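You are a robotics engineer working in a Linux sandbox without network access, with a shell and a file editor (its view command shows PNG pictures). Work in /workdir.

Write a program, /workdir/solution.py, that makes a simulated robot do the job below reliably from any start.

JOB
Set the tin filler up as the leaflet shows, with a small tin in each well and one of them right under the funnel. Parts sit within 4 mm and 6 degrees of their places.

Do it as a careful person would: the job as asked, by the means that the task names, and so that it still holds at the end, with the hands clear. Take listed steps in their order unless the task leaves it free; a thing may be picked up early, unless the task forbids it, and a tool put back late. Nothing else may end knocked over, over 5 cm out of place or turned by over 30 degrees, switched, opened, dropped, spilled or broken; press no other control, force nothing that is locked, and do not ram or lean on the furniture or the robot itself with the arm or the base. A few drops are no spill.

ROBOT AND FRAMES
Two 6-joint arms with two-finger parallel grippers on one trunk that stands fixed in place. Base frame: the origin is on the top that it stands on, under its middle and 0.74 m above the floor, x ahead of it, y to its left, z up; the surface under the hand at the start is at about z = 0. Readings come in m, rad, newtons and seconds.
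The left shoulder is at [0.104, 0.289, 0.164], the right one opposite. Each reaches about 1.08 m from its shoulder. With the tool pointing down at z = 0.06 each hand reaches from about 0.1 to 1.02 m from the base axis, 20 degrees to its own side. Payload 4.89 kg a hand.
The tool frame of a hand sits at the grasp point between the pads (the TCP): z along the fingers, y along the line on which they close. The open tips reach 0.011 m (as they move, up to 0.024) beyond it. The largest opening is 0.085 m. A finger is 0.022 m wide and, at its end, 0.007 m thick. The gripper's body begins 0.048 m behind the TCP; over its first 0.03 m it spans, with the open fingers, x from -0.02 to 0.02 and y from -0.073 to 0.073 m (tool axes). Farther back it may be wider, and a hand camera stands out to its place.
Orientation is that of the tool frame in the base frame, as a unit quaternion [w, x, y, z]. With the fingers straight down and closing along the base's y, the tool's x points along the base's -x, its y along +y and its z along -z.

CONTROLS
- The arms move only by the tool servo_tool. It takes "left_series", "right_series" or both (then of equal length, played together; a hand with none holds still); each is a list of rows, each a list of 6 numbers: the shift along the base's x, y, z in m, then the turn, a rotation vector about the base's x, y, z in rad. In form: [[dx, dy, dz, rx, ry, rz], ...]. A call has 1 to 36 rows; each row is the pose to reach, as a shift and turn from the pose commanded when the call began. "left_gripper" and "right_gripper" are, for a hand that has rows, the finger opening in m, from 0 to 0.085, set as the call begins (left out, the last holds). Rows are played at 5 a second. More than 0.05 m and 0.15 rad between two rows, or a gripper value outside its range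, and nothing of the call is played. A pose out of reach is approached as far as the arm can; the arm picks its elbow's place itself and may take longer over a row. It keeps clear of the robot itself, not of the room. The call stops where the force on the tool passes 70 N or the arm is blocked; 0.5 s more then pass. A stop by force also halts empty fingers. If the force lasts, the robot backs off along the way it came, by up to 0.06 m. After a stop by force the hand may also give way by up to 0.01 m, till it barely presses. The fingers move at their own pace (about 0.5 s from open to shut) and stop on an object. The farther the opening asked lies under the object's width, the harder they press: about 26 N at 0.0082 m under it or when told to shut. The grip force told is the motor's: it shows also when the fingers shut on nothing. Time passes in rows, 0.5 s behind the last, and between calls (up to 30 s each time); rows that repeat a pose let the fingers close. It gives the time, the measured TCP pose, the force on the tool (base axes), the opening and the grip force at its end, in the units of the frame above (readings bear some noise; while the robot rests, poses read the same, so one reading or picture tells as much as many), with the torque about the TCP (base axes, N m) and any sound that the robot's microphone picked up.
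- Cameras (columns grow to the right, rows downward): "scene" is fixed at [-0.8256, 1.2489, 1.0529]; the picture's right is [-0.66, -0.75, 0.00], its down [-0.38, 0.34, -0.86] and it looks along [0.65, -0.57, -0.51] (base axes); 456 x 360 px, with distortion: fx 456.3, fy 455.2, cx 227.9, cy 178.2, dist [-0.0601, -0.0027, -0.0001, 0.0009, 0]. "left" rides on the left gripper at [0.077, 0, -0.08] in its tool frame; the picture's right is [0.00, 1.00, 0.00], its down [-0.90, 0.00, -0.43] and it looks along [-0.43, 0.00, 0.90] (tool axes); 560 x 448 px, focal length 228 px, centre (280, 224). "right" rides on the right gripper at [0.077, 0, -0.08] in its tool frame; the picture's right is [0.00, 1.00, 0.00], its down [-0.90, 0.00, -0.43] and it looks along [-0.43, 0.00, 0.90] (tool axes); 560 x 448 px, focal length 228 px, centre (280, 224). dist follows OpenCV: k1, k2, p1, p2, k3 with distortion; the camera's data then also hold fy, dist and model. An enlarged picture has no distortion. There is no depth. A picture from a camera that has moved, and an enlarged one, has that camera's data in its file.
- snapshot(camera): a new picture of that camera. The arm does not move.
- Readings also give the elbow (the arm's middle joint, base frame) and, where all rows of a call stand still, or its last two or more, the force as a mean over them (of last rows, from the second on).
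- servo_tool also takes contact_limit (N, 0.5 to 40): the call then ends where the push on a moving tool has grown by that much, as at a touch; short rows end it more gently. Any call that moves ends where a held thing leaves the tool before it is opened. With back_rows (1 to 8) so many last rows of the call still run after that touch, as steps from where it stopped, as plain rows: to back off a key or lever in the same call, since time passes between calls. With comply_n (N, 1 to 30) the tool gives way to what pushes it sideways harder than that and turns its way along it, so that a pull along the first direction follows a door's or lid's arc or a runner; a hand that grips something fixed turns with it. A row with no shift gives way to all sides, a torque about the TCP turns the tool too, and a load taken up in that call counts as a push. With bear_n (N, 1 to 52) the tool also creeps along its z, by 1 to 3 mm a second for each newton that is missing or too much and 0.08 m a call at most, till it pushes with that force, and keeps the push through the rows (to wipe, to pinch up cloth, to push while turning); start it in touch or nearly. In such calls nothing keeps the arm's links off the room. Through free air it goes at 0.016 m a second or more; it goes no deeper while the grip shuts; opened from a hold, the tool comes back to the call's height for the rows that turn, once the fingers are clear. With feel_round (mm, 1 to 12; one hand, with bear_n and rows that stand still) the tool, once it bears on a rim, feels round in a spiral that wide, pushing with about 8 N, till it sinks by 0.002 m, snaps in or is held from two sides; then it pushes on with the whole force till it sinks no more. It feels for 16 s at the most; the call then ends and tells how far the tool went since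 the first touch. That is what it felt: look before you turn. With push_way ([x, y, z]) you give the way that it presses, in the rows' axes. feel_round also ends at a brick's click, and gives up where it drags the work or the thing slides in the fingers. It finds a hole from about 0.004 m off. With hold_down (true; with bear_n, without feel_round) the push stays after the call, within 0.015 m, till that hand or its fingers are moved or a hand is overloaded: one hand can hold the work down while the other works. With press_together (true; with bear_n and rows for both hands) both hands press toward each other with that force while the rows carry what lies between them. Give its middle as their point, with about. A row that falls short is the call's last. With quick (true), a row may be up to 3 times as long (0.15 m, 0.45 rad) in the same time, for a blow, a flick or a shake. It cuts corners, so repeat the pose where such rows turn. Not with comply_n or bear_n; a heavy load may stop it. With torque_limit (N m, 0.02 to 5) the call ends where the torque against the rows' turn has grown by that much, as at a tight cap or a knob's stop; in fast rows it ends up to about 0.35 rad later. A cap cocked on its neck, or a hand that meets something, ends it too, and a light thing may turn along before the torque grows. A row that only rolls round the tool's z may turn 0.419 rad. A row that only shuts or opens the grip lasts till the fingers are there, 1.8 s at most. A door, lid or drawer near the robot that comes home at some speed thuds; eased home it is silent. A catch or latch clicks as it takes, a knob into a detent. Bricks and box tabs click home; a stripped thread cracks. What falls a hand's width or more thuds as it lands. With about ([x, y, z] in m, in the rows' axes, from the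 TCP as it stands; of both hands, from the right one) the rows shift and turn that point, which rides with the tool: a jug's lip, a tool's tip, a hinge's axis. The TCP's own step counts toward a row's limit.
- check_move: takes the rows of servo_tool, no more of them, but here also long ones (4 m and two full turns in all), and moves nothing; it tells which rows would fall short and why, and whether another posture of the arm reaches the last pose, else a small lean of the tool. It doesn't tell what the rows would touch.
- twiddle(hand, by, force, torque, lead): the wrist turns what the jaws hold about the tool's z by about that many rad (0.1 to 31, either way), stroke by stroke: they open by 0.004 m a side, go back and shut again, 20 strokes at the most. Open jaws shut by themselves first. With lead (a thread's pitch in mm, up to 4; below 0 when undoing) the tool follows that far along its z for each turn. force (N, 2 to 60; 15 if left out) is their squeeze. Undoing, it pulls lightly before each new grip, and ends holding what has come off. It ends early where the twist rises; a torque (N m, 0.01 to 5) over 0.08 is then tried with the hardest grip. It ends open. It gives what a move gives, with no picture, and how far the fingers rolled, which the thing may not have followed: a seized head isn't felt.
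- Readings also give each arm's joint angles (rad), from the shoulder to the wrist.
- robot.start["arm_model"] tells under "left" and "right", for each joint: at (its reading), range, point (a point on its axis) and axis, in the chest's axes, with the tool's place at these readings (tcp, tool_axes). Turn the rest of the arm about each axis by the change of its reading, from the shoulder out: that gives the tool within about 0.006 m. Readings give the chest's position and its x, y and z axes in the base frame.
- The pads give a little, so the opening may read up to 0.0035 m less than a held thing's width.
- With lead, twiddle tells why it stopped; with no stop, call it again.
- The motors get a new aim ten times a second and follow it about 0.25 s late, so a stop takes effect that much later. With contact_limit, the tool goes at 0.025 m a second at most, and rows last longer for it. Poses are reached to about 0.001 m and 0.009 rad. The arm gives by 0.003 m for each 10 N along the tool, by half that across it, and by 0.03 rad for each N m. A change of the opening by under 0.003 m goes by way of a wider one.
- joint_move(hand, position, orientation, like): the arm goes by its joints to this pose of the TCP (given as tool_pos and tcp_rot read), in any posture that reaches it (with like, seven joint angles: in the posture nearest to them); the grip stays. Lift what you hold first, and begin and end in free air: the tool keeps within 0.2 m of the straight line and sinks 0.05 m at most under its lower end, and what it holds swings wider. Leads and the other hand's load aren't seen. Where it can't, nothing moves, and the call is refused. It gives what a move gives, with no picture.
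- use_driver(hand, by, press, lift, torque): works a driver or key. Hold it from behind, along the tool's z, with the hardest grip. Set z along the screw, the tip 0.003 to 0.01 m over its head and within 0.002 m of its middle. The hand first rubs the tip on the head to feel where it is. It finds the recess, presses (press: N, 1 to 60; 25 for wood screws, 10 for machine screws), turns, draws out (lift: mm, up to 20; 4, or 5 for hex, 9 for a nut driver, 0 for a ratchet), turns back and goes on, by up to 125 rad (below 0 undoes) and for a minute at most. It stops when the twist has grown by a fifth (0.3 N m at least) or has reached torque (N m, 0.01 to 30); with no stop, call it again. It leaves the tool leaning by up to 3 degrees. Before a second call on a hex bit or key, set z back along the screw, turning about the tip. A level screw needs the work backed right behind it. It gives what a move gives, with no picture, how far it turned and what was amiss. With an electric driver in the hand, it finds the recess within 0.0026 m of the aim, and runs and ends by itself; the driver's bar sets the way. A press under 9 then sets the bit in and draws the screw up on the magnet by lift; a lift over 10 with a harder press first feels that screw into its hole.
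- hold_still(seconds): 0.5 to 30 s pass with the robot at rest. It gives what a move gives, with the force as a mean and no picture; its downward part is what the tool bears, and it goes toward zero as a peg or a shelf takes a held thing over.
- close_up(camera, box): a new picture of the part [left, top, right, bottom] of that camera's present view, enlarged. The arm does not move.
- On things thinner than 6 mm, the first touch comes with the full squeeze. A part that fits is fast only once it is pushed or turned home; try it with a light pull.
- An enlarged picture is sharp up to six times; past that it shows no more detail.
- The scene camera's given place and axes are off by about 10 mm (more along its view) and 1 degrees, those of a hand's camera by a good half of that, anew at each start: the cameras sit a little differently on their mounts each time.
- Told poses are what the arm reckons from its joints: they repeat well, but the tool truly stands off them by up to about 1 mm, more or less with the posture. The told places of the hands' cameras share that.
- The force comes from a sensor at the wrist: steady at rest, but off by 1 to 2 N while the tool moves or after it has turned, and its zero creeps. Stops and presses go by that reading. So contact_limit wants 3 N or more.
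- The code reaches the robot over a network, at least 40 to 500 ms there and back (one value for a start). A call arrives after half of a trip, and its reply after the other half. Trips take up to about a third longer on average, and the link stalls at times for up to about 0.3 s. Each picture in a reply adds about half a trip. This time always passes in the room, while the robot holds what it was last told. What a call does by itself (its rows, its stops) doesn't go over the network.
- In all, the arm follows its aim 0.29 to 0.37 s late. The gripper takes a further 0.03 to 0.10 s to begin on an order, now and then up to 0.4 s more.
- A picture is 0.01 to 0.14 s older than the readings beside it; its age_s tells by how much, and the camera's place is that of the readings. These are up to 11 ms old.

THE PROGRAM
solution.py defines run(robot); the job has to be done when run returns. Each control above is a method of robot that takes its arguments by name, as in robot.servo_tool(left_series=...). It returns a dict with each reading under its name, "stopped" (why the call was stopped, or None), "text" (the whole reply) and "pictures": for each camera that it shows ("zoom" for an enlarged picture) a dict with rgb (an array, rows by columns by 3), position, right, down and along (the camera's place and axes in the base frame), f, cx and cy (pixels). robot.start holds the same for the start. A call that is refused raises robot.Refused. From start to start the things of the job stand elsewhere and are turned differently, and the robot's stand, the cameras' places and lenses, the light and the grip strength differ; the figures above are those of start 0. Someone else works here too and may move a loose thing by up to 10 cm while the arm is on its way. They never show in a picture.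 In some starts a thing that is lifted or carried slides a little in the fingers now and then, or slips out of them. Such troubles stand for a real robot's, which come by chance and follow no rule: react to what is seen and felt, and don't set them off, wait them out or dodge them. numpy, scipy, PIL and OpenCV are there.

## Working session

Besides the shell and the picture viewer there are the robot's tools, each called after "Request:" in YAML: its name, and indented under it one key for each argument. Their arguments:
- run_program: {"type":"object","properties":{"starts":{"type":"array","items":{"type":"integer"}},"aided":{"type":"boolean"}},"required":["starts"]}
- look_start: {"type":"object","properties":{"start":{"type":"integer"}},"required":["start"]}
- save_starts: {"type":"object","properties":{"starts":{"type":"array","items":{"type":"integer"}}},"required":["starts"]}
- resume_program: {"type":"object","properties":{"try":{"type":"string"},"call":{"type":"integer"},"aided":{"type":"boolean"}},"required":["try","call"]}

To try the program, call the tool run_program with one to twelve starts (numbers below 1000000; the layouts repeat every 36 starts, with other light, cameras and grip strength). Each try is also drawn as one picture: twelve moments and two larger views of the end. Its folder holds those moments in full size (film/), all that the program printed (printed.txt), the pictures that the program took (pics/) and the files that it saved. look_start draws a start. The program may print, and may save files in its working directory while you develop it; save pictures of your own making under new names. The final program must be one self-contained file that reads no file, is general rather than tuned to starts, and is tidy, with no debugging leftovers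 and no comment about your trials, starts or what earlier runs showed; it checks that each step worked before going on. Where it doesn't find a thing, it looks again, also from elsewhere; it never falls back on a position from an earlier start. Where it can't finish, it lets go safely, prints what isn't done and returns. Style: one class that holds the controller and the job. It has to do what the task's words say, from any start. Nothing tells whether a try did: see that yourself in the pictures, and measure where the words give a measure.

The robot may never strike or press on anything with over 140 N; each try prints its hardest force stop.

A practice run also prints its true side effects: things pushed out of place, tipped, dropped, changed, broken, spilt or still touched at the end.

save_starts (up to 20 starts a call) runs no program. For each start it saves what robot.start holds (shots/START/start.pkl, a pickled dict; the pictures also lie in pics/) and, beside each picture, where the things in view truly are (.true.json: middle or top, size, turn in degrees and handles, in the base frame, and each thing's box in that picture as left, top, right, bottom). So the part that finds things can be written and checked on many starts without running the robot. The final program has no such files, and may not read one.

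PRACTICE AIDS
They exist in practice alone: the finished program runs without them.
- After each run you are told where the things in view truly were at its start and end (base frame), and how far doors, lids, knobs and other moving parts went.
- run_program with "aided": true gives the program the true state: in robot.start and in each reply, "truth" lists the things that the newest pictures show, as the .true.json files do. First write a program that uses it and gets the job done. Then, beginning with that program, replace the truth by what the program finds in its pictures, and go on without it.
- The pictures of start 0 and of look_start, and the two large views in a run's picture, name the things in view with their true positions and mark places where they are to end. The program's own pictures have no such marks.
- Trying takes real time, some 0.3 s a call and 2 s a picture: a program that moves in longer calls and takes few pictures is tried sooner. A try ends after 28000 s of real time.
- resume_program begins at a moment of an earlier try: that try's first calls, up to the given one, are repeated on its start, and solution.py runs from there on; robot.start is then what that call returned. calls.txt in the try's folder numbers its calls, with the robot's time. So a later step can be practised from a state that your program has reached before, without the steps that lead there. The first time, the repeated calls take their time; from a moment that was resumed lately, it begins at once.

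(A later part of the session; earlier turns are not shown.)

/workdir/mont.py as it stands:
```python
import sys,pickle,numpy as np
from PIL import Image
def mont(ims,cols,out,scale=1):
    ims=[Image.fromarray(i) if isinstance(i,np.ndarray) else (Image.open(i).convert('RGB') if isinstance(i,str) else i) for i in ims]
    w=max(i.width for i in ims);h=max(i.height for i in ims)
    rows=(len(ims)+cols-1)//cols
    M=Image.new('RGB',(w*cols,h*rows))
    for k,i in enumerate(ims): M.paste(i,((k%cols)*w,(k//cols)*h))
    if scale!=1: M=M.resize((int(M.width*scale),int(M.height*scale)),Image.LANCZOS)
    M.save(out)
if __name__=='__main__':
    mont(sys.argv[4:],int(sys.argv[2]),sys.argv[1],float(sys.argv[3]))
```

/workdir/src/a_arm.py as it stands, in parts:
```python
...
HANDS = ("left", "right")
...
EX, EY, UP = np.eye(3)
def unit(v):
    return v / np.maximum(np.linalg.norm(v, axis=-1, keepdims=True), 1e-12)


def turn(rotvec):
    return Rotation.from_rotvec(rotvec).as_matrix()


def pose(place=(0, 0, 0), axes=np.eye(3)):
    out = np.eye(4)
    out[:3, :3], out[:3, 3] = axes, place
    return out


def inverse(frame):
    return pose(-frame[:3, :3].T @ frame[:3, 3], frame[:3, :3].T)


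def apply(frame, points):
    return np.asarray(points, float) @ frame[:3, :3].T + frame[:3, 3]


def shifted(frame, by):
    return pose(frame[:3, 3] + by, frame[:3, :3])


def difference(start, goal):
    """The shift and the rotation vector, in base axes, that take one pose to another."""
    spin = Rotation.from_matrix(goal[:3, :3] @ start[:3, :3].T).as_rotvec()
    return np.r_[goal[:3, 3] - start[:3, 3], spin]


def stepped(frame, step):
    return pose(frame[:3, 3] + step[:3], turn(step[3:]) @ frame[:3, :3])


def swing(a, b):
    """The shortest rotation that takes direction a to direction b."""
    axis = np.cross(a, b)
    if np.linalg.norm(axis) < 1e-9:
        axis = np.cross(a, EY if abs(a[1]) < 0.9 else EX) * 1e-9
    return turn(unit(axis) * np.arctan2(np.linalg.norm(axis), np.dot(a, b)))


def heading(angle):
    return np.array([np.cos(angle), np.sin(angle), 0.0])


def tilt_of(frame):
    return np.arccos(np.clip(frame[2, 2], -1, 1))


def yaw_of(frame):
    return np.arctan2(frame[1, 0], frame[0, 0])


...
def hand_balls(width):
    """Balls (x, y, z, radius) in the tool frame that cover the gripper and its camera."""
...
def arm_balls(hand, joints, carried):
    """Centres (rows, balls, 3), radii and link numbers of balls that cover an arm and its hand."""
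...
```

View /workdir/v/a.png

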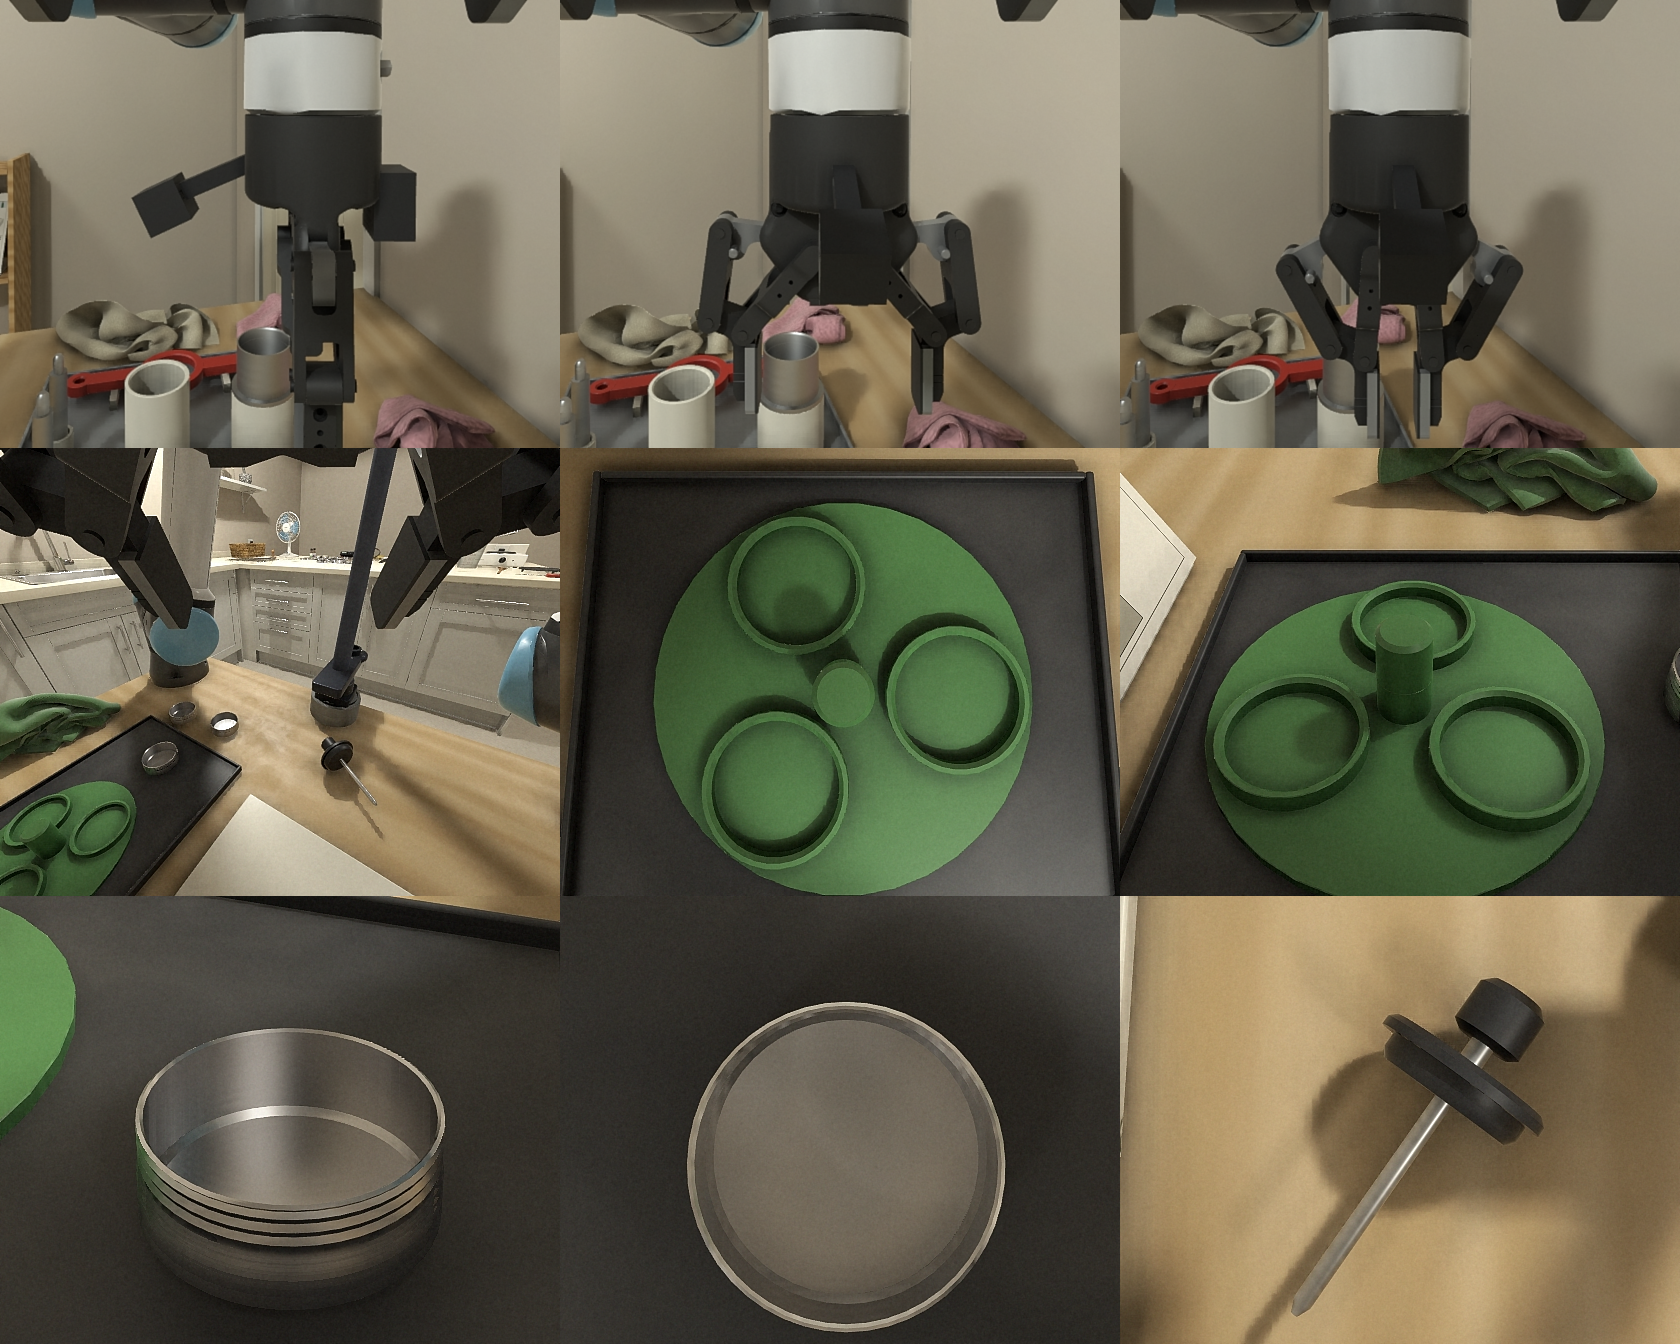

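View /workdir/v/b.png

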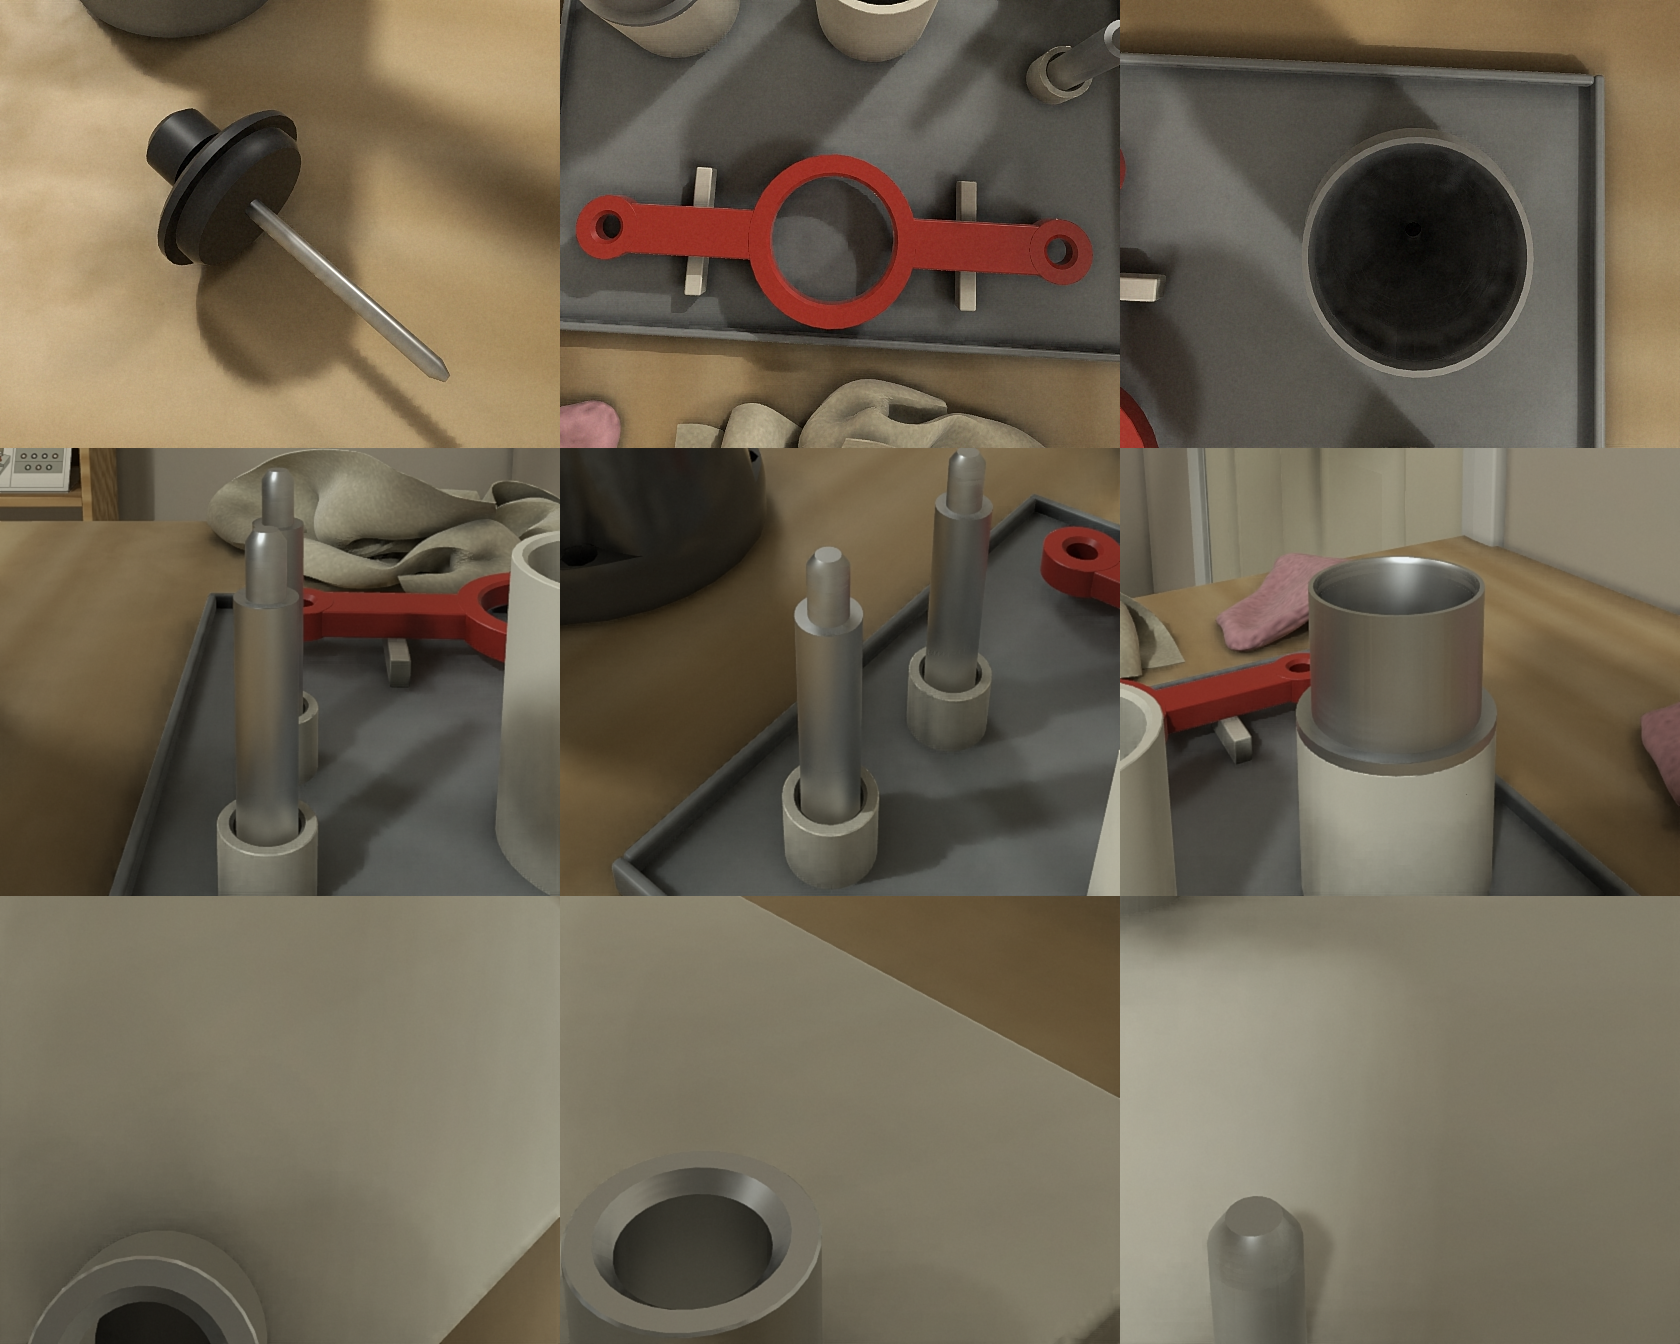

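```bash
cd /workdir; cat > src/b_shape.py <<'E'

# ---------------------------------------------------------------- shapes and their outlines


def shape(lathes=(), boxes=(), spacing=2.0):
    """A rigid shape from turned solids (x, y, profile of r and z) and boxes (low, high), all in mm."""
    points, tangents, cones, skin = [], [], [], []
    for x, y, profile in lathes:
        for r, z in profile:
            if r > 0:
                rim = np.array([heading(a) for a in np.linspace(0, 2 * np.pi, int(6.3 * r / spacing) + 8)[1:]])
                points.append([x, y, z] + r * rim)
                tangents.append(np.cross(UP, rim))
        for a, b in zip(profile, profile[1:]):
            cones.append((x, y, *a, *b))
            for r, z in np.linspace(a, b, int(np.hypot(*np.subtract(a, b)) / 4) + 2):
                skin.append([[x, y, z] + r * heading(t) for t in np.linspace(0, 2 * np.pi, int(1.6 * r) + 2)[1:]])
    for low, high in boxes:
        ticks = [np.linspace(a, b, int((b - a) / 5) + 2) for a, b in zip(low, high)]
        grid = np.array(list(itertools.product(*ticks)))
        skin.append(grid[((grid == low) | (grid == high)).any(1)])
        corners = np.array(list(itertools.product(*zip(low, high))), float)
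        for a, b in itertools.combinations(corners, 2):
            if (a != b).sum() == 1:
                points.append(np.linspace(a, b, int(np.linalg.norm(b - a) / spacing) + 2)[1:-1])
                tangents.append(np.tile(unit(b - a), (len(points[-1]), 1)))
    skin = np.concatenate(skin) / 1000
    middle = (skin.min(0) + skin.max(0)) / 2 * (1 if boxes else UP)
    return Record(points=np.concatenate(points) / 1000, tangents=np.concatenate(tangents), skin=skin,
                  cones=np.reshape(cones, (-1, 6)) / 1000, boxes=np.reshape(boxes, (-1, 2, 3)) / 1000,
                  spacing=spacing / 1000, middle=middle, radius=np.linalg.norm(skin - middle, axis=1).max())


def blocked(form, points, eye, skip=0.0007):
    """Which points the shape hides from the eye (all in the shape's frame)."""
    rays = unit(eye - points)
    hit = np.zeros(len(points), bool)
    with np.errstate(invalid="ignore", divide="ignore"):
        if len(form.cones):
            x, y, r0, z0, r1, z1 = form.cones.T
            px, py, pz = points[:, :1] - x, points[:, 1:2] - y, points[:, 2:] - z0
            dx, dy, dz = rays.T[:, :, None]
            flat = z0 == z1
            far = -pz / dz
            radius = np.hypot(px + far * dx, py + far * dy)
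            hit |= (flat & (far > skip) & ((radius - r0) * (radius - r1) < 0)).any(1)
            slope = (r1 - r0) / np.where(flat, np.nan, z1 - z0)
            here, grow = r0 - 2e-5 + slope * pz, slope * dz
            a, b = dx ** 2 + dy ** 2 - grow ** 2, px * dx + py * dy - here * grow
            root = np.sqrt(b ** 2 - a * (px ** 2 + py ** 2 - here ** 2))
            for far in ((-b + root) / a, (-b - root) / a):
                share = (pz + far * dz) / (z1 - z0)
                hit |= ((far > skip) & (share > 0) & (share < 1)).any(1)
        for low, high in form.boxes:
            a, b = (low - points) / rays, (high - points) / rays
            enter, leave = np.fmin(a, b).max(1), np.fmax(a, b).min(1)
            hit |= (leave > skip) & (leave > enter)
    return hit


def outline(form, eye):
    """Points and tangents of the edges and contours that the eye sees (in the shape's frame)."""
    points, tangents = [form.points], [form.tangents]
    for x, y, r0, z0, r1, z1 in form.cones:
        if z1 - z0 > 0.002:
            away = max(np.hypot(eye[0] - x, eye[1] - y), 1e-9)
            cosine = (r0 + (r1 - r0) * (eye[2] - z0) / (z1 - z0)) / away
            if abs(cosine) < 1:
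                count = int(np.hypot(r1 - r0, z1 - z0) / form.spacing) + 1
                share = (np.arange(count)[:, None] + 0.5) / count
                for sign in (-1, 1):
                    out = heading(np.arctan2(eye[1] - y, eye[0] - x) + sign * np.arccos(cosine))
                    along = (r1 - r0) * out + (z1 - z0) * UP
                    points.append([x, y, z0] + r0 * out + share * along)
                    tangents.append(np.tile(unit(along), (count, 1)))
    points, tangents = np.concatenate(points), np.concatenate(tangents)
    seen = ~blocked(form, points, eye)
    return points[seen], tangents[seen]

E
cat > src/d_vision.py <<'E'

# ---------------------------------------------------------------- pictures and fitting

FOCAL, PICTURE = 227.6, np.array([560, 448])


def make_view(hand, picture, mount_fix, robot_balls):
    """A picture with its camera, its edge tensor and a mask of what the robot leaves in sight."""
    told = pose(picture["position"], Rotation.from_matrix(
        np.column_stack([picture["right"], picture["down"], picture["along"]])).as_matrix())
    rgb = np.asarray(picture["rgb"])
    red, green, blue = cv2.split(np.log(cv2.GaussianBlur(rgb.astype(np.float32), (0, 0), 0.9) + 20))
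    tone = cv2.merge([(red + green + blue) / 3, red - green, (red + green) / 2 - blue])
    gx, gy = (cv2.Scharr(tone * np.float32([1, 1.5, 1.5]), -1, *way) / 32 for way in ((1, 0), (0, 1)))
    tensor = cv2.merge([(gx * gx).sum(2), (gx * gy).sum(2), (gy * gy).sum(2)])
    grain = np.sqrt(np.percentile(tensor[::3, ::3, 0] + tensor[::3, ::3, 2], 40))
    view = Record(hand=hand, told=told, camera=told @ mount_fix, f=picture["f"], rgb=rgb, tone=tone,
                  centre=np.array([picture["cx"], picture["cy"]]) - 0.5, tensor=tensor, grain=grain,
                  open=np.ones(rgb.shape[:2], np.uint8), maps={})
    ring = np.array([heading(a) for a in np.linspace(0, 2 * np.pi, 14)[1:]])
    for centre, radius in zip(apply(inverse(view.camera), robot_balls[:, :3]), robot_balls[:, 3] * 1.05 + 0.001):
        away = np.linalg.norm(centre)
        if centre[2] > 0.02 and away > 1.2 * radius:
            rim = centre + ring @ swing(UP, centre / away).T * radius / np.sqrt(1 - (radius / away) ** 2)
            rim = rim[:, :2] / np.maximum(rim[:, 2:], 0.01) * view.f + view.centre
            cv2.fillConvexPoly(view.open, rim.round().astype(np.int32), 0)
    view.open[:3] = view.open[-3:] = view.open[:, :3] = view.open[:, -3:] = 0
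    return view


def project(view, points):
    """Pixels and depths of points."""
    local = (points - view.camera[:3, 3]) @ view.camera[:3, :3]
    depth = np.maximum(local[..., 2], 1e-3)
    return local[..., :2] / depth[..., None] * view.f + view.centre, depth


def lookup(image, pixels):
    """The values of the nearest pixels; those of the border for what lies outside."""
    columns = np.clip(pixels[..., 0] + 0.5, 0, image.shape[1] - 1).astype(int)
    return image[np.clip(pixels[..., 1] + 0.5, 0, image.shape[0] - 1).astype(int), columns]


def edge_weight(view, strength):
    """0 for the picture's grain, towards 1 for a clear edge."""
    excess = np.maximum(strength - 1.5 * view.grain, 0) ** 2
    return excess / (excess + (0.004 + 1.5 * view.grain) ** 2)


def edge_matches(view, form, frame, reach, others=(), most=500):
    """For each visible outline point: the picture's edges across it, as offsets in m and weights."""
    eye = view.camera[:3, 3]
    local, tangents = outline(form, apply(inverse(frame), eye))
    points, tangents = apply(frame, local), tangents @ frame[:3, :3].T
    keep = np.flatnonzero(lookup(view.open, project(view, points)[0]))
    keep = keep[np.linalg.norm(np.cross(tangents[keep], unit(points[keep] - eye)), axis=1) > 0.3]
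    thinning = len(keep) // most + 1
    keep = keep[::thinning]
    for other_form, other_frame in others:
        offset = apply(other_frame, other_form.middle) - eye
        near = keep[np.linalg.norm(np.cross(offset, unit(points[keep] - eye)), axis=1) < other_form.radius]
        if len(near):
            back = inverse(other_frame)
            keep = np.setdiff1d(keep, near[blocked(other_form, apply(back, points[near]), apply(back, eye), 0.003)])
    if len(keep) < 8:
        return None
    points, tangents = points[keep], tangents[keep]
    pixels, _ = project(view, points)
    along = unit(project(view, points + 1e-4 * tangents)[0] - pixels)
    across = along[:, ::-1] * [1, -1]
    normals = unit(np.cross(tangents, points - eye))
    scale = ((project(view, points + 1e-4 * normals)[0] - pixels) * across).sum(1) / 1e-4
    span = int(min(reach * np.median(np.abs(scale)) + 3, 60))
    line = (pixels[:, None] + np.arange(-span, span + 1)[:, None] * across[:, None]).astype(np.float32)
    xx, xy, yy = cv2.split(cv2.remap(view.tensor, line, None, cv2.INTER_LINEAR))
    nx, ny = across.T[:, :, None]
    power = np.maximum(xx * nx * nx + 2 * xy * nx * ny + yy * ny * ny, 0)
    strength = np.sqrt(power)
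    weight = edge_weight(view, strength) * (power / (xx + yy + 1e-12)) ** 6 * lookup(view.open, line)
    before, at, after = strength[:, :-2], strength[:, 1:-1], strength[:, 2:]
    weight = weight[:, 1:-1] * ((at > before) & (at >= after))
    offset = np.arange(1 - span, span) + np.clip((after - before) / np.maximum(4 * at - 2 * before - 2 * after, 1e-9), -1, 1)
    best = np.argsort(-weight * (1 - 0.5 * np.abs(offset) / span), axis=1)[:, :5]
    return Record(points=points, local=local[keep], normals=normals, pixel=1 / np.abs(scale), pixels=pixels,
                  offsets=np.take_along_axis(offset, best, 1) / scale[:, None],
                  weights=np.take_along_axis(weight, best, 1), share=len(keep) * thinning / len(local))


def solve_matches(matches, slopes, pull, reach, starts=1):
    """The step, in units of its prior spread, that lays the most outline points on edges."""
    offsets, weights, pixel = (np.concatenate([getattr(m, key) for m in matches]).astype(np.float32)
                               for key in ("offsets", "weights", "pixel"))
    count = slopes.shape[1]
    squares = (slopes[:, :, None] * slopes[:, None]).reshape(len(slopes), -1)
    spread = np.linalg.cholesky(np.linalg.inv(slopes.T @ slopes / (len(slopes) * (0.25 * reach) ** 2) + np.eye(count)))
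    steps = np.random.default_rng(0).normal(size=(starts, count)) @ spread.T
    steps[0] = 0
    finest = np.hypot(0.00025, 0.5 * pixel)
    for width in np.geomspace(reach * (0.4 if starts == 1 else 0.2), 0.0001, 14):
        sigma = np.hypot(width, finest).astype(np.float32)
        miss = (offsets - (steps @ slopes.T).astype(np.float32)[:, :, None]) / sigma[:, None]
        likely = weights * np.exp(-0.5 * np.minimum(miss * miss, 60))
        total = likely.sum(2)
        scale = 0.2 / ((total + 0.3) * sigma ** 2)
        normal = ((total * scale) @ squares).reshape(-1, count, count) + np.eye(count)
        steps = np.linalg.solve(normal, (((likely * offsets).sum(2) * scale) @ slopes - pull)[..., None])[..., 0]
    return steps[np.argmax(likely.max(2).sum(1) - ((steps + pull) ** 2).sum(1))]


def agreement(match):
    """For each outline point, how well it lies on an edge (0 to 1)."""
    sigma = np.hypot(0.0005, 0.7 * match.pixel)
    return (match.weights * np.exp(-0.5 * (match.offsets / sigma[:, None]) ** 2)).max(1)


def freedom(shift, spin, axes=np.eye(3)):
    """The spreads of a pose along and about three axes, as columns of steps."""
    spreads = np.r_[np.ones(3) * shift, np.ones(3) * spin]
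    return (np.kron(np.eye(2), axes) * spreads)[:, spreads > 0]


def fit(views, form, frame, free, reaches, others=(), pivot=None):
    """Lays a shape's outline on the edges in the views. Gives its pose and how well it agrees."""
    gone = np.zeros(free.shape[1])
    pivot = form.middle if pivot is None else apply(inverse(frame), pivot)
    most = max(150, 1500 // max(len(views), 1))
    for reach in (*reaches, None):
        found = [edge_matches(view, form, frame, reach or 0.001, others, most) for view in views]
        matches = [match for match in found if match]
        if not matches:
            return Record(pose=frame, score=0.0, share=0.0, matches=found)
        if reach is None:
            return Record(pose=frame, score=np.concatenate([agreement(m) for m in matches]).mean(),
                          share=sum(m.share for m in matches), matches=found)
        about = apply(frame, pivot)
        slopes = np.concatenate([np.c_[m.normals, np.cross(m.points - about, m.normals)] for m in matches]) @ free
        step = solve_matches(matches, slopes, gone, reach, 16 if reach > 0.002 else 1)
        gone += step
        frame = shifted(pose((free @ step)[:3], turn((free @ step)[3:])) @ shifted(frame, -about), about)


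def fit_mounts(views, things, fixes, reaches):
    """Fits how the cameras sit on the hands, together with the poses of things that lie flat."""
    mount, flat = freedom(0.004, 0.008), freedom([0.01, 0.01, 0], [0, 0, 0.05])
    for reach in reaches:
        matches, slopes = [], []
        for view, (number, thing) in itertools.product(views, enumerate(things)):
            others = [(other.form, other.pose) for other in things if other is not thing]
            match = edge_matches(view, thing.form, thing.pose, reach, others, 300)
            if match:
                rows = np.zeros((len(match.points), 12 + 3 * len(things)))
                local, normals = apply(inverse(view.camera), match.points), match.normals @ view.camera[:3, :3]
                first = 6 * HANDS.index(view.hand)
                rows[:, first:first + 6] = -np.c_[normals, np.cross(local, normals)] @ mount
                rows[:, 12 + 3 * number:15 + 3 * number] = np.c_[
                    match.normals, np.cross(match.points - thing.pose[:3, 3], match.normals)] @ flat
                matches.append(match)
                slopes.append(rows)
        if not matches:
            return
        pull = np.concatenate([difference(np.eye(4), fixes[hand]) / mount.diagonal() for hand in HANDS])
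        step = solve_matches(matches, np.concatenate(slopes), np.r_[pull, np.zeros(3 * len(things))], reach)
        for number, hand in enumerate(HANDS):
            fixes[hand] = fixes[hand] @ stepped(np.eye(4), mount @ step[6 * number:6 * number + 6])
        for number, thing in enumerate(things):
            thing.pose = stepped(thing.pose, flat @ step[12 + 3 * number:15 + 3 * number])
        for view in views:
            view.camera = view.told @ fixes[view.hand]

E
cat > dv.py <<'E'
import pickle,time,glob,os
for f in ('a_arm','b_shape','c_parts','d_vision','e_search'):
    if os.path.exists(f'/workdir/src/{f}.py'): exec(compile(open(f'/workdir/src/{f}.py').read(),f,'exec'))
from mont import mont
np.set_printoptions(precision=4,suppress=True,linewidth=170)
def rballs(r):
    out=[]
    for h in HANDS:
        c,rad,_=arm_balls(h,np.delete(r[h+'_joint angles'],2),hand_balls(min(r[h+'_width'],0.085)))
        out.append(np.c_[c[0],rad])
    return np.concatenate(out)
def draw(view,items,scale=1):
    im=cv2.resize(view.rgb,None,fx=scale,fy=scale,interpolation=cv2.INTER_CUBIC)
    for k,(form,T) in enumerate(items):
        m=edge_matches(view,form,T,0.001,[x for j,x in enumerate(items) if j!=k],2000)
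        if m is None: continue
        for p,a in zip(m.pixels,agreement(m)):
            cv2.circle(im,tuple((((p+.5)*scale-.5)*16).round().astype(int)),10,(0,255,255) if a>0.4 else (255,0,255),-1,cv2.LINE_AA,4)
    return im[::-1,::-1].copy()
E
cat > geo1.py <<'E'
from dv import *
L=pickle.load(open('runs/005_start27/log.pkl','rb'))
V={i:make_view(l['hand'],l['pic'],np.eye(4),rballs(l['read'])) for i,l in enumerate(L) if l['hand']!='scene'}
def tri(obs):
    A=np.zeros((3,3));b=np.zeros(3)
    for v,px in obs:
        d=unit(v.camera[:3,:3]@np.r_[(np.array([559,447])-px-v.centre)/v.f,1]);P=np.eye(3)-np.outer(d,d);A+=P;b+=P@v.camera[:3,3]
    return np.linalg.solve(A,b)
def onz(v,px,z):
    d=v.camera[:3,:3]@np.r_[(np.array([559,447])-px-v.centre)/v.f,1];e=v.camera[:3,3]
    return e+d*(z-e[2])/d[2]
if __name__=='__main__':
    print(onz(V[31],[131,340],0.036),onz(V[32],[135,320],0.03))
    base=Record(form=shape([],[((-130,-110,0),(130,110,12))],3),pose=pose([0.355,0.095,0],turn(UP*-np.pi/2)))
    fx={h:np.eye(4) for h in HANDS}
    fit_mounts(list(V.values()),[base],fx,[0.015,0.01,0.005,0.003,0.002])
    for h in HANDS: print(difference(np.eye(4),fx[h]))
    print(base.pose)
    print(onz(V[31],[131,340],0.036),onz(V[32],[135,320],0.03))
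    mont([draw(V[i],[(base.form,base.pose)]) for i in (6,7,8,26,27,28)],3,'v/a.png')
E
time python3 geo1.py
```

```text
[ 0.3753 -0.0174  0.036 ] [0.3276 0.0902 0.03  ]
[-0.0026  0.0035  0.0096  0.001   0.0106  0.0049]
[-0.0014  0.002   0.0169 -0.008  -0.0026 -0.0027]
[[-0.0024  1.      0.      0.3543]
 [-1.     -0.0024  0.      0.0948]
 [ 0.      0.      1.      0.    ]
 [ 0.      0.      0.      1.    ]]
[ 0.3856 -0.0105  0.036 ] [0.3379 0.0972 0.03  ]
real	0m4.119s
user	0m3.662s
sys	0m0.458s
```

View /workdir/v/a.png

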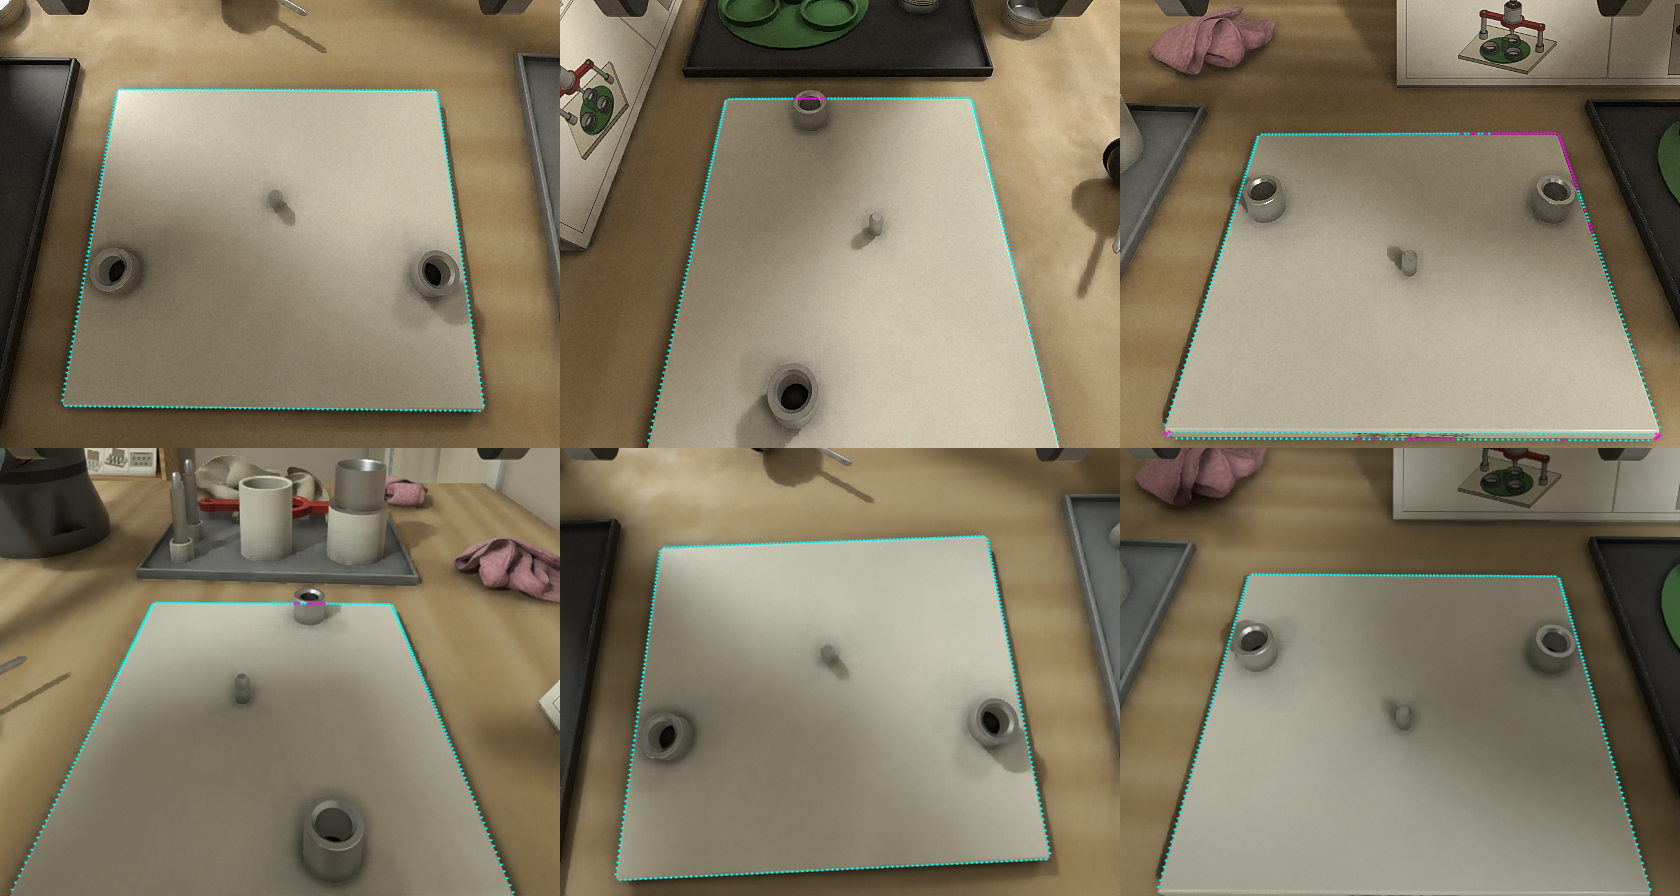

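```bash
cd /workdir; sed -i 's/mount, flat = freedom(0.004, 0.008)/mount, flat = freedom([0.004, 0.004, 0.01], 0.008)/' src/d_vision.py; cat > pfit.py <<'E'
from dv import *
def pfit(V,things,fx,reaches):
    mount=freedom([0.004,0.004,0.01],0.008)
    for reach in reaches:
        n=12
        for t in things:
            t.form=t.fn(**t.p); t.at=n; n+=t.free.shape[1]+len(t.p)
            t.pert=[t.fn(**{**t.p,k:t.p[k]+0.02}) for k in t.p]
        M=[];S=[]
        for v in V:
            for t in things:
                if not lookup(v.open,project(v,apply(t.pose,t.form.skin[::10]))[0]).any(): continue
                m=edge_matches(v,t.form,t.pose,reach,[(o.form,o.pose) for o in things if o is not t],600)
                if m is None or (np.median(m.pixel)>t.px): continue
                rows=np.zeros((len(m.points),n))
                local,normals=apply(inverse(v.camera),m.points),m.normals@v.camera[:3,:3]
                f=6*HANDS.index(v.hand); rows[:,f:f+6]=-np.c_[normals,np.cross(local,normals)]@mount
                k=t.free.shape[1]
                rows[:,t.at:t.at+k]=np.c_[m.normals,np.cross(m.points-t.pose[:3,3],m.normals)]@t.free
                eye=apply(inverse(t.pose),v.camera[:3,3])
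                for j,F in enumerate(t.pert):
                    P,_=outline(F,eye); d,i=cKDTree(P).query(m.local)
                    rows[:,t.at+k+j]=np.where(d<5e-5,((P[i]-m.local)@t.pose[:3,:3].T*m.normals).sum(1)/0.02,0)*1.0
                M.append(m);S.append(rows)
        step=solve_matches(M,np.concatenate(S),np.zeros(n),reach)
        for i,h in enumerate(HANDS): fx[h]=fx[h]@stepped(np.eye(4),mount@step[6*i:6*i+6])
        for v in V: v.camera=v.told@fx[v.hand]
        for t in things:
            k=t.free.shape[1]; t.pose=stepped(t.pose,t.free@step[t.at:t.at+k])
            for j,key in enumerate(t.p): t.p[key]+=step[t.at+k+j]
            t.form=t.fn(**t.p)
    for h in HANDS: print(h,difference(np.eye(4),fx[h]))
    for t in things: print(t.name,t.pose[:3,3],np.degrees([yaw_of(t.pose),tilt_of(t.pose)]),{k:round(float(v),2) for k,v in t.p.items()})
FLAT=freedom([0.01,0.01,0],[0,0,0.05]); XY=freedom([0.01,0.01,0],0); AX=freedom(0.005,0.05)
def thing(name,fn,p,at,yaw=0,free=FLAT,px=0.0006,R=None):
    return Record(name=name,fn=fn,p={k:float(v) for k,v in p.items()},form=fn(**p),pose=pose(at,turn(UP*np.radians(yaw)) if R is None else R),free=free,px=px)
def base(th,sx,sy,ro,rc,ri,zc,py,pr,pt,ph,pc):
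    s=[(ro,th),(ro,36),(rc,36),(ri,zc),(ri,th)]
    return shape([(-sx,sy,s),(sx,sy,s),(0,py,[(pr,th),(pr,pc),(pt,ph),(0,ph)])],[((-130,-110,0),(130,110,th))],2)
def table(R,th,wr,ro,ri,wh,kr,kc,kt):
    return shape([(0,0,[(0,0),(R,0),(R,th),(kr,th),(kr,kc),(kt,46),(0,46)])]+[(wr*np.cos(a),wr*np.sin(a),[(ro,th),(ro,wh),(ri,wh),(ri,th)]) for a in np.radians([0,120,240])])
def tin(rb,rt,ri,rf,zs,rn): return shape([(0,0,[(0,0),(rb-1,0),(rb,1),(rb,zs),(rn,zs+1),(rt,20),(ri,20),(ri,2.5),(rf,1),(0,1)])])
def post(r,zs,rp,zc,rt): return shape([(0,0,[(0,0),(r-2,0),(r,2),(r,zs),(rp,zs),(rp,zc),(rt,101),(0,101)])],spacing=1)
def bridge(ro,rc,ri,zc,ex,eo,ec,ei,ez,w):
    e=[(ei,0),(eo,0),(eo,12),(ec,12),(ei,ez),(ei,0)]
    return shape([(0,0,[(ri,0),(ro,0),(ro,12),(rc,12),(ri,zc),(ri,0)]),(ex,0,e),(-ex,0,e)],[((36,-w,0),(96,w,12)),((-96,-w,0),(-36,w,12))])
def funnel(r,ri,rf,z0,z1): return shape([(0,0,[(0,0),(5,0),(5,18),(r,z0),(rf,z0),(rf,z1),(r,z1),(r,105),(ri,105),(ri,z0),(0,15)])])
def plunger(rt,zt,rr,z0,r0,z1,r1,z2,r2,z3,r3,z4,z5,r5,z6,r6,z7,r7):
    return shape([(0,0,[(0,0),(rt,0),(rr,zt),(rr,z0),(r0,z0),(r1,z1),(r1,z2),(r2,z2),(r2,z3),(r3,z4),(rr,z4),(rr,z5),(r5,z5),(r6,z6),(r6,z7),(r7,115),(0,115)])],spacing=1.5)
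def cup(ro,ri,h): return shape([(0,0,[(ro,5),(ro,h),(ri,h),(ri,5)])])
def tray(w,h): return shape([],[((-120,-150,0),(120,-150+w,h)),((-120,150-w,0),(120,150,h)),((-120,-150,0),(-120+w,150,h)),((120-w,-150,0),(120,150,h))],4)
E
cat > geo2.py <<'E'
from geo1 import *
from pfit import *
fx={'left':stepped(np.eye(4),np.array([-0.0026,0.0035,0.0096,0.001,0.0106,0.0049])),'right':stepped(np.eye(4),np.array([-0.0014,0.002,0.0169,-0.008,-0.0026,-0.0027]))}
V={i:make_view(l['hand'],l['pic'],fx[l['hand']],rballs(l['read'])) for i,l in enumerate(L) if l['hand']!='scene'}
w=onz(V[11],[398,252],0.019)-[0.415,-0.195,0]; print(w,np.hypot(*w[:2]))
a,b=onz(V[15],[176,417],0.029),onz(V[15],[402,96],0.029); print(a,b,np.linalg.norm(a-b))
T=[thing('base',base,dict(th=12,sx=105,sy=32,ro=14,rc=11,ri=8.5,zc=33,py=-20,pr=5,pt=3,ph=32,pc=29),[0.3543,0.0948,0],-90.1,px=0.001),
thing('table',table,dict(R=85,th=6,wr=52,ro=31,ri=27.5,wh=14,kr=11,kc=44,kt=10),[0.415,-0.195,0.005],np.degrees(np.arctan2(w[1],w[0]))),
thing('tin',tin,dict(rb=26,rt=25,ri=24,rf=22.5,zs=12,rn=25),[0.273,-0.195,0.005],free=XY,px=0.0003),
thing('post',post,dict(r=8,zs=84,rp=5,zc=98,rt=3),[0.249,0.341,0.005],free=XY,px=0.0004),
thing('post',post,dict(r=8,zs=84,rp=5,zc=98,rt=3),[0.251,0.401,0.005],free=XY,px=0.0004),
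thing('bridge',bridge,dict(ro=38,rc=30.5,ri=28,zc=9.5,ex=105,eo=14,ec=8,ei=5.5,ez=9.5,w=11),[0.365,0.481,0.017],-3,px=0.0008),
thing('funnel',funnel,dict(r=27,ri=25,rf=32.5,z0=56,z1=60),[0.45,0.357,0.007],free=freedom(0.005,0)),
thing('plunger',plunger,dict(rt=1.5,zt=4,rr=3,z0=74,r0=21,z1=77,r1=24,z2=84,r2=29,z3=87,r3=27,z4=89,z5=97,r5=11,z6=99,r6=13,z7=113,r7=11),a,R=swing(UP,unit(b-a)),free=AX),
thing('cupF',cup,dict(ro=32.5,ri=28,h=63),[0.45,0.357,0],free=XY,px=0.001),
thing('cupP',cup,dict(ro=29.5,ri=25,h=90),[0.345,0.362,0],free=XY,px=0.001),
thing('hold',cup,dict(ro=13,ri=9.5,h=25),[0.249,0.341,0],free=XY),
thing('hold',cup,dict(ro=13,ri=9.5,h=25),[0.251,0.401,0],free=XY),
thing('tray',tray,dict(w=4,h=12),[0.362,0.411,0],-93,px=0.001),
thing('tray',tray,dict(w=4,h=12),[0.365,-0.195,0],-90,px=0.001),
]
VV=list(V.values())
for t in T[1:]:
    vs=[v for v in VV if np.linalg.norm(v.camera[:3,3]-t.pose[:3,3])/v.f<t.px*1.2]
    r=fit(vs,t.form,t.pose,t.free,[0.004,0.002],[(o.form,o.pose) for o in T if o is not t]); t.pose=r.pose; print(t.name,r.score)
pfit(VV,T,fx,[0.003,0.002,0.002,0.0015,0.001,0.001])
it=[(t.form,t.pose) for t in T]
mont([draw(V[i],it) for i in (12,13,15,16,18,23,25,31,32)],3,'v/a.png')
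pickle.dump(fx,open('fx27.pkl','wb'))
E
time python3 geo2.py
```

```text
[-0.0057 -0.05    0.019 ] 0.05029081498120119
[0.1804 0.1194 0.029 ] [0.1121 0.0261 0.029 ] 0.1156428819230882
table 0.33742415842034745
tin 0.5314244331753458
post 0.6209146728052704
post 0.5669114227596461
bridge 0.40986292228087584
funnel 0.45967150261837064
plunger 0.45802512431503556
cupF 0.5595909056563309
cupP 0.5077258424299547
hold 0.6603187917752775
hold 0.6517352173428516
tray 0.4777629286423515
tray 0.4444463311009616
left [-0.0001  0.0036  0.0091  0.0004  0.0051 -0.0007]
right [-0.0025  0.0026  0.0166 -0.0073  0.0007 -0.0029]
base [0.3543 0.0949 0.    ] [-90.0096   0.    ] {'th': 12.6, 'sx': 105.02, 'sy': 32.07, 'ro': 13.3, 'rc': 10.23, 'ri': 8.2, 'zc': 33.17, 'py': -17.88, 'pr': 4.85, 'pt': 2.99, 'ph': 32.9, 'pc': 27.81}
table [ 0.4143 -0.1948  0.005 ] [-94.9914   0.    ] {'R': 84.83, 'th': 3.43, 'wr': 50.03, 'ro': 31.02, 'ri': 28.79, 'wh': 11.66, 'kr': 11.96, 'kc': 43.74, 'kt': 10.17}
tin [ 0.2726 -0.1945  0.005 ] [0. 0.] {'rb': 25.62, 'rt': 25.12, 'ri': 24.99, 'rf': 23.53, 'zs': 14.72, 'rn': 26.06}
post [0.2484 0.3413 0.005 ] [0. 0.] {'r': 8.02, 'zs': 83.91, 'rp': 5.0, 'zc': 97.54, 'rt': 3.01}
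post [0.2511 0.4012 0.005 ] [0. 0.] {'r': 7.97, 'zs': 83.75, 'rp': 4.92, 'zc': 97.43, 'rt': 3.03}
bridge [0.3649 0.481  0.017 ] [-2.5792  0.    ] {'ro': 38.89, 'rc': 28.58, 'ri': 29.47, 'zc': 9.5, 'ex': 104.84, 'eo': 14.35, 'ec': 7.58, 'ei': 5.76, 'ez': 9.61, 'w': 10.96}
funnel [0.4494 0.3572 0.0066] [0. 0.] {'r': 27.95, 'ri': 26.27, 'rf': 33.01, 'z0': 58.3, 'z1': 62.1}
plunger [0.1817 0.1197 0.0286] [-35.6674  89.7732] {'rt': 0.91, 'zt': 3.87, 'rr': 2.89, 'z0': 75.12, 'r0': 22.42, 'z1': 75.12, 'r1': 22.43, 'z2': 83.14, 'r2': 28.78, 'z3': 86.26, 'r3': 26.5, 'z4': 88.07, 'z5': 96.53, 'r5': 10.9, 'z6': 97.98, 'r6': 11.77, 'z7': 112.14, 'r7': 8.58}
cupF [0.4494 0.3571 0.    ] [0. 0.] {'ro': 33.09, 'ri': 27.93, 'h': 65.13}
cupP [0.3445 0.3618 0.    ] [0. 0.] {'ro': 30.21, 'ri': 25.47, 'h': 89.19}
hold [0.2482 0.3413 0.    ] [0. 0.] {'ro': 13.06, 'ri': 9.77, 'h': 26.92}
hold [0.251  0.4012 0.    ] [0. 0.] {'ro': 13.12, 'ri': 9.82, 'h': 26.55}
tray [0.3613 0.4112 0.    ] [-92.6738   0.    ] {'w': 3.52, 'h': 10.44}
tray [ 0.3678 -0.1956  0.    ] [-89.8468   0.    ] {'w': 3.7, 'h': 10.48}
real	0m52.141s
user	0m56.342s
sys	0m9.104s
```

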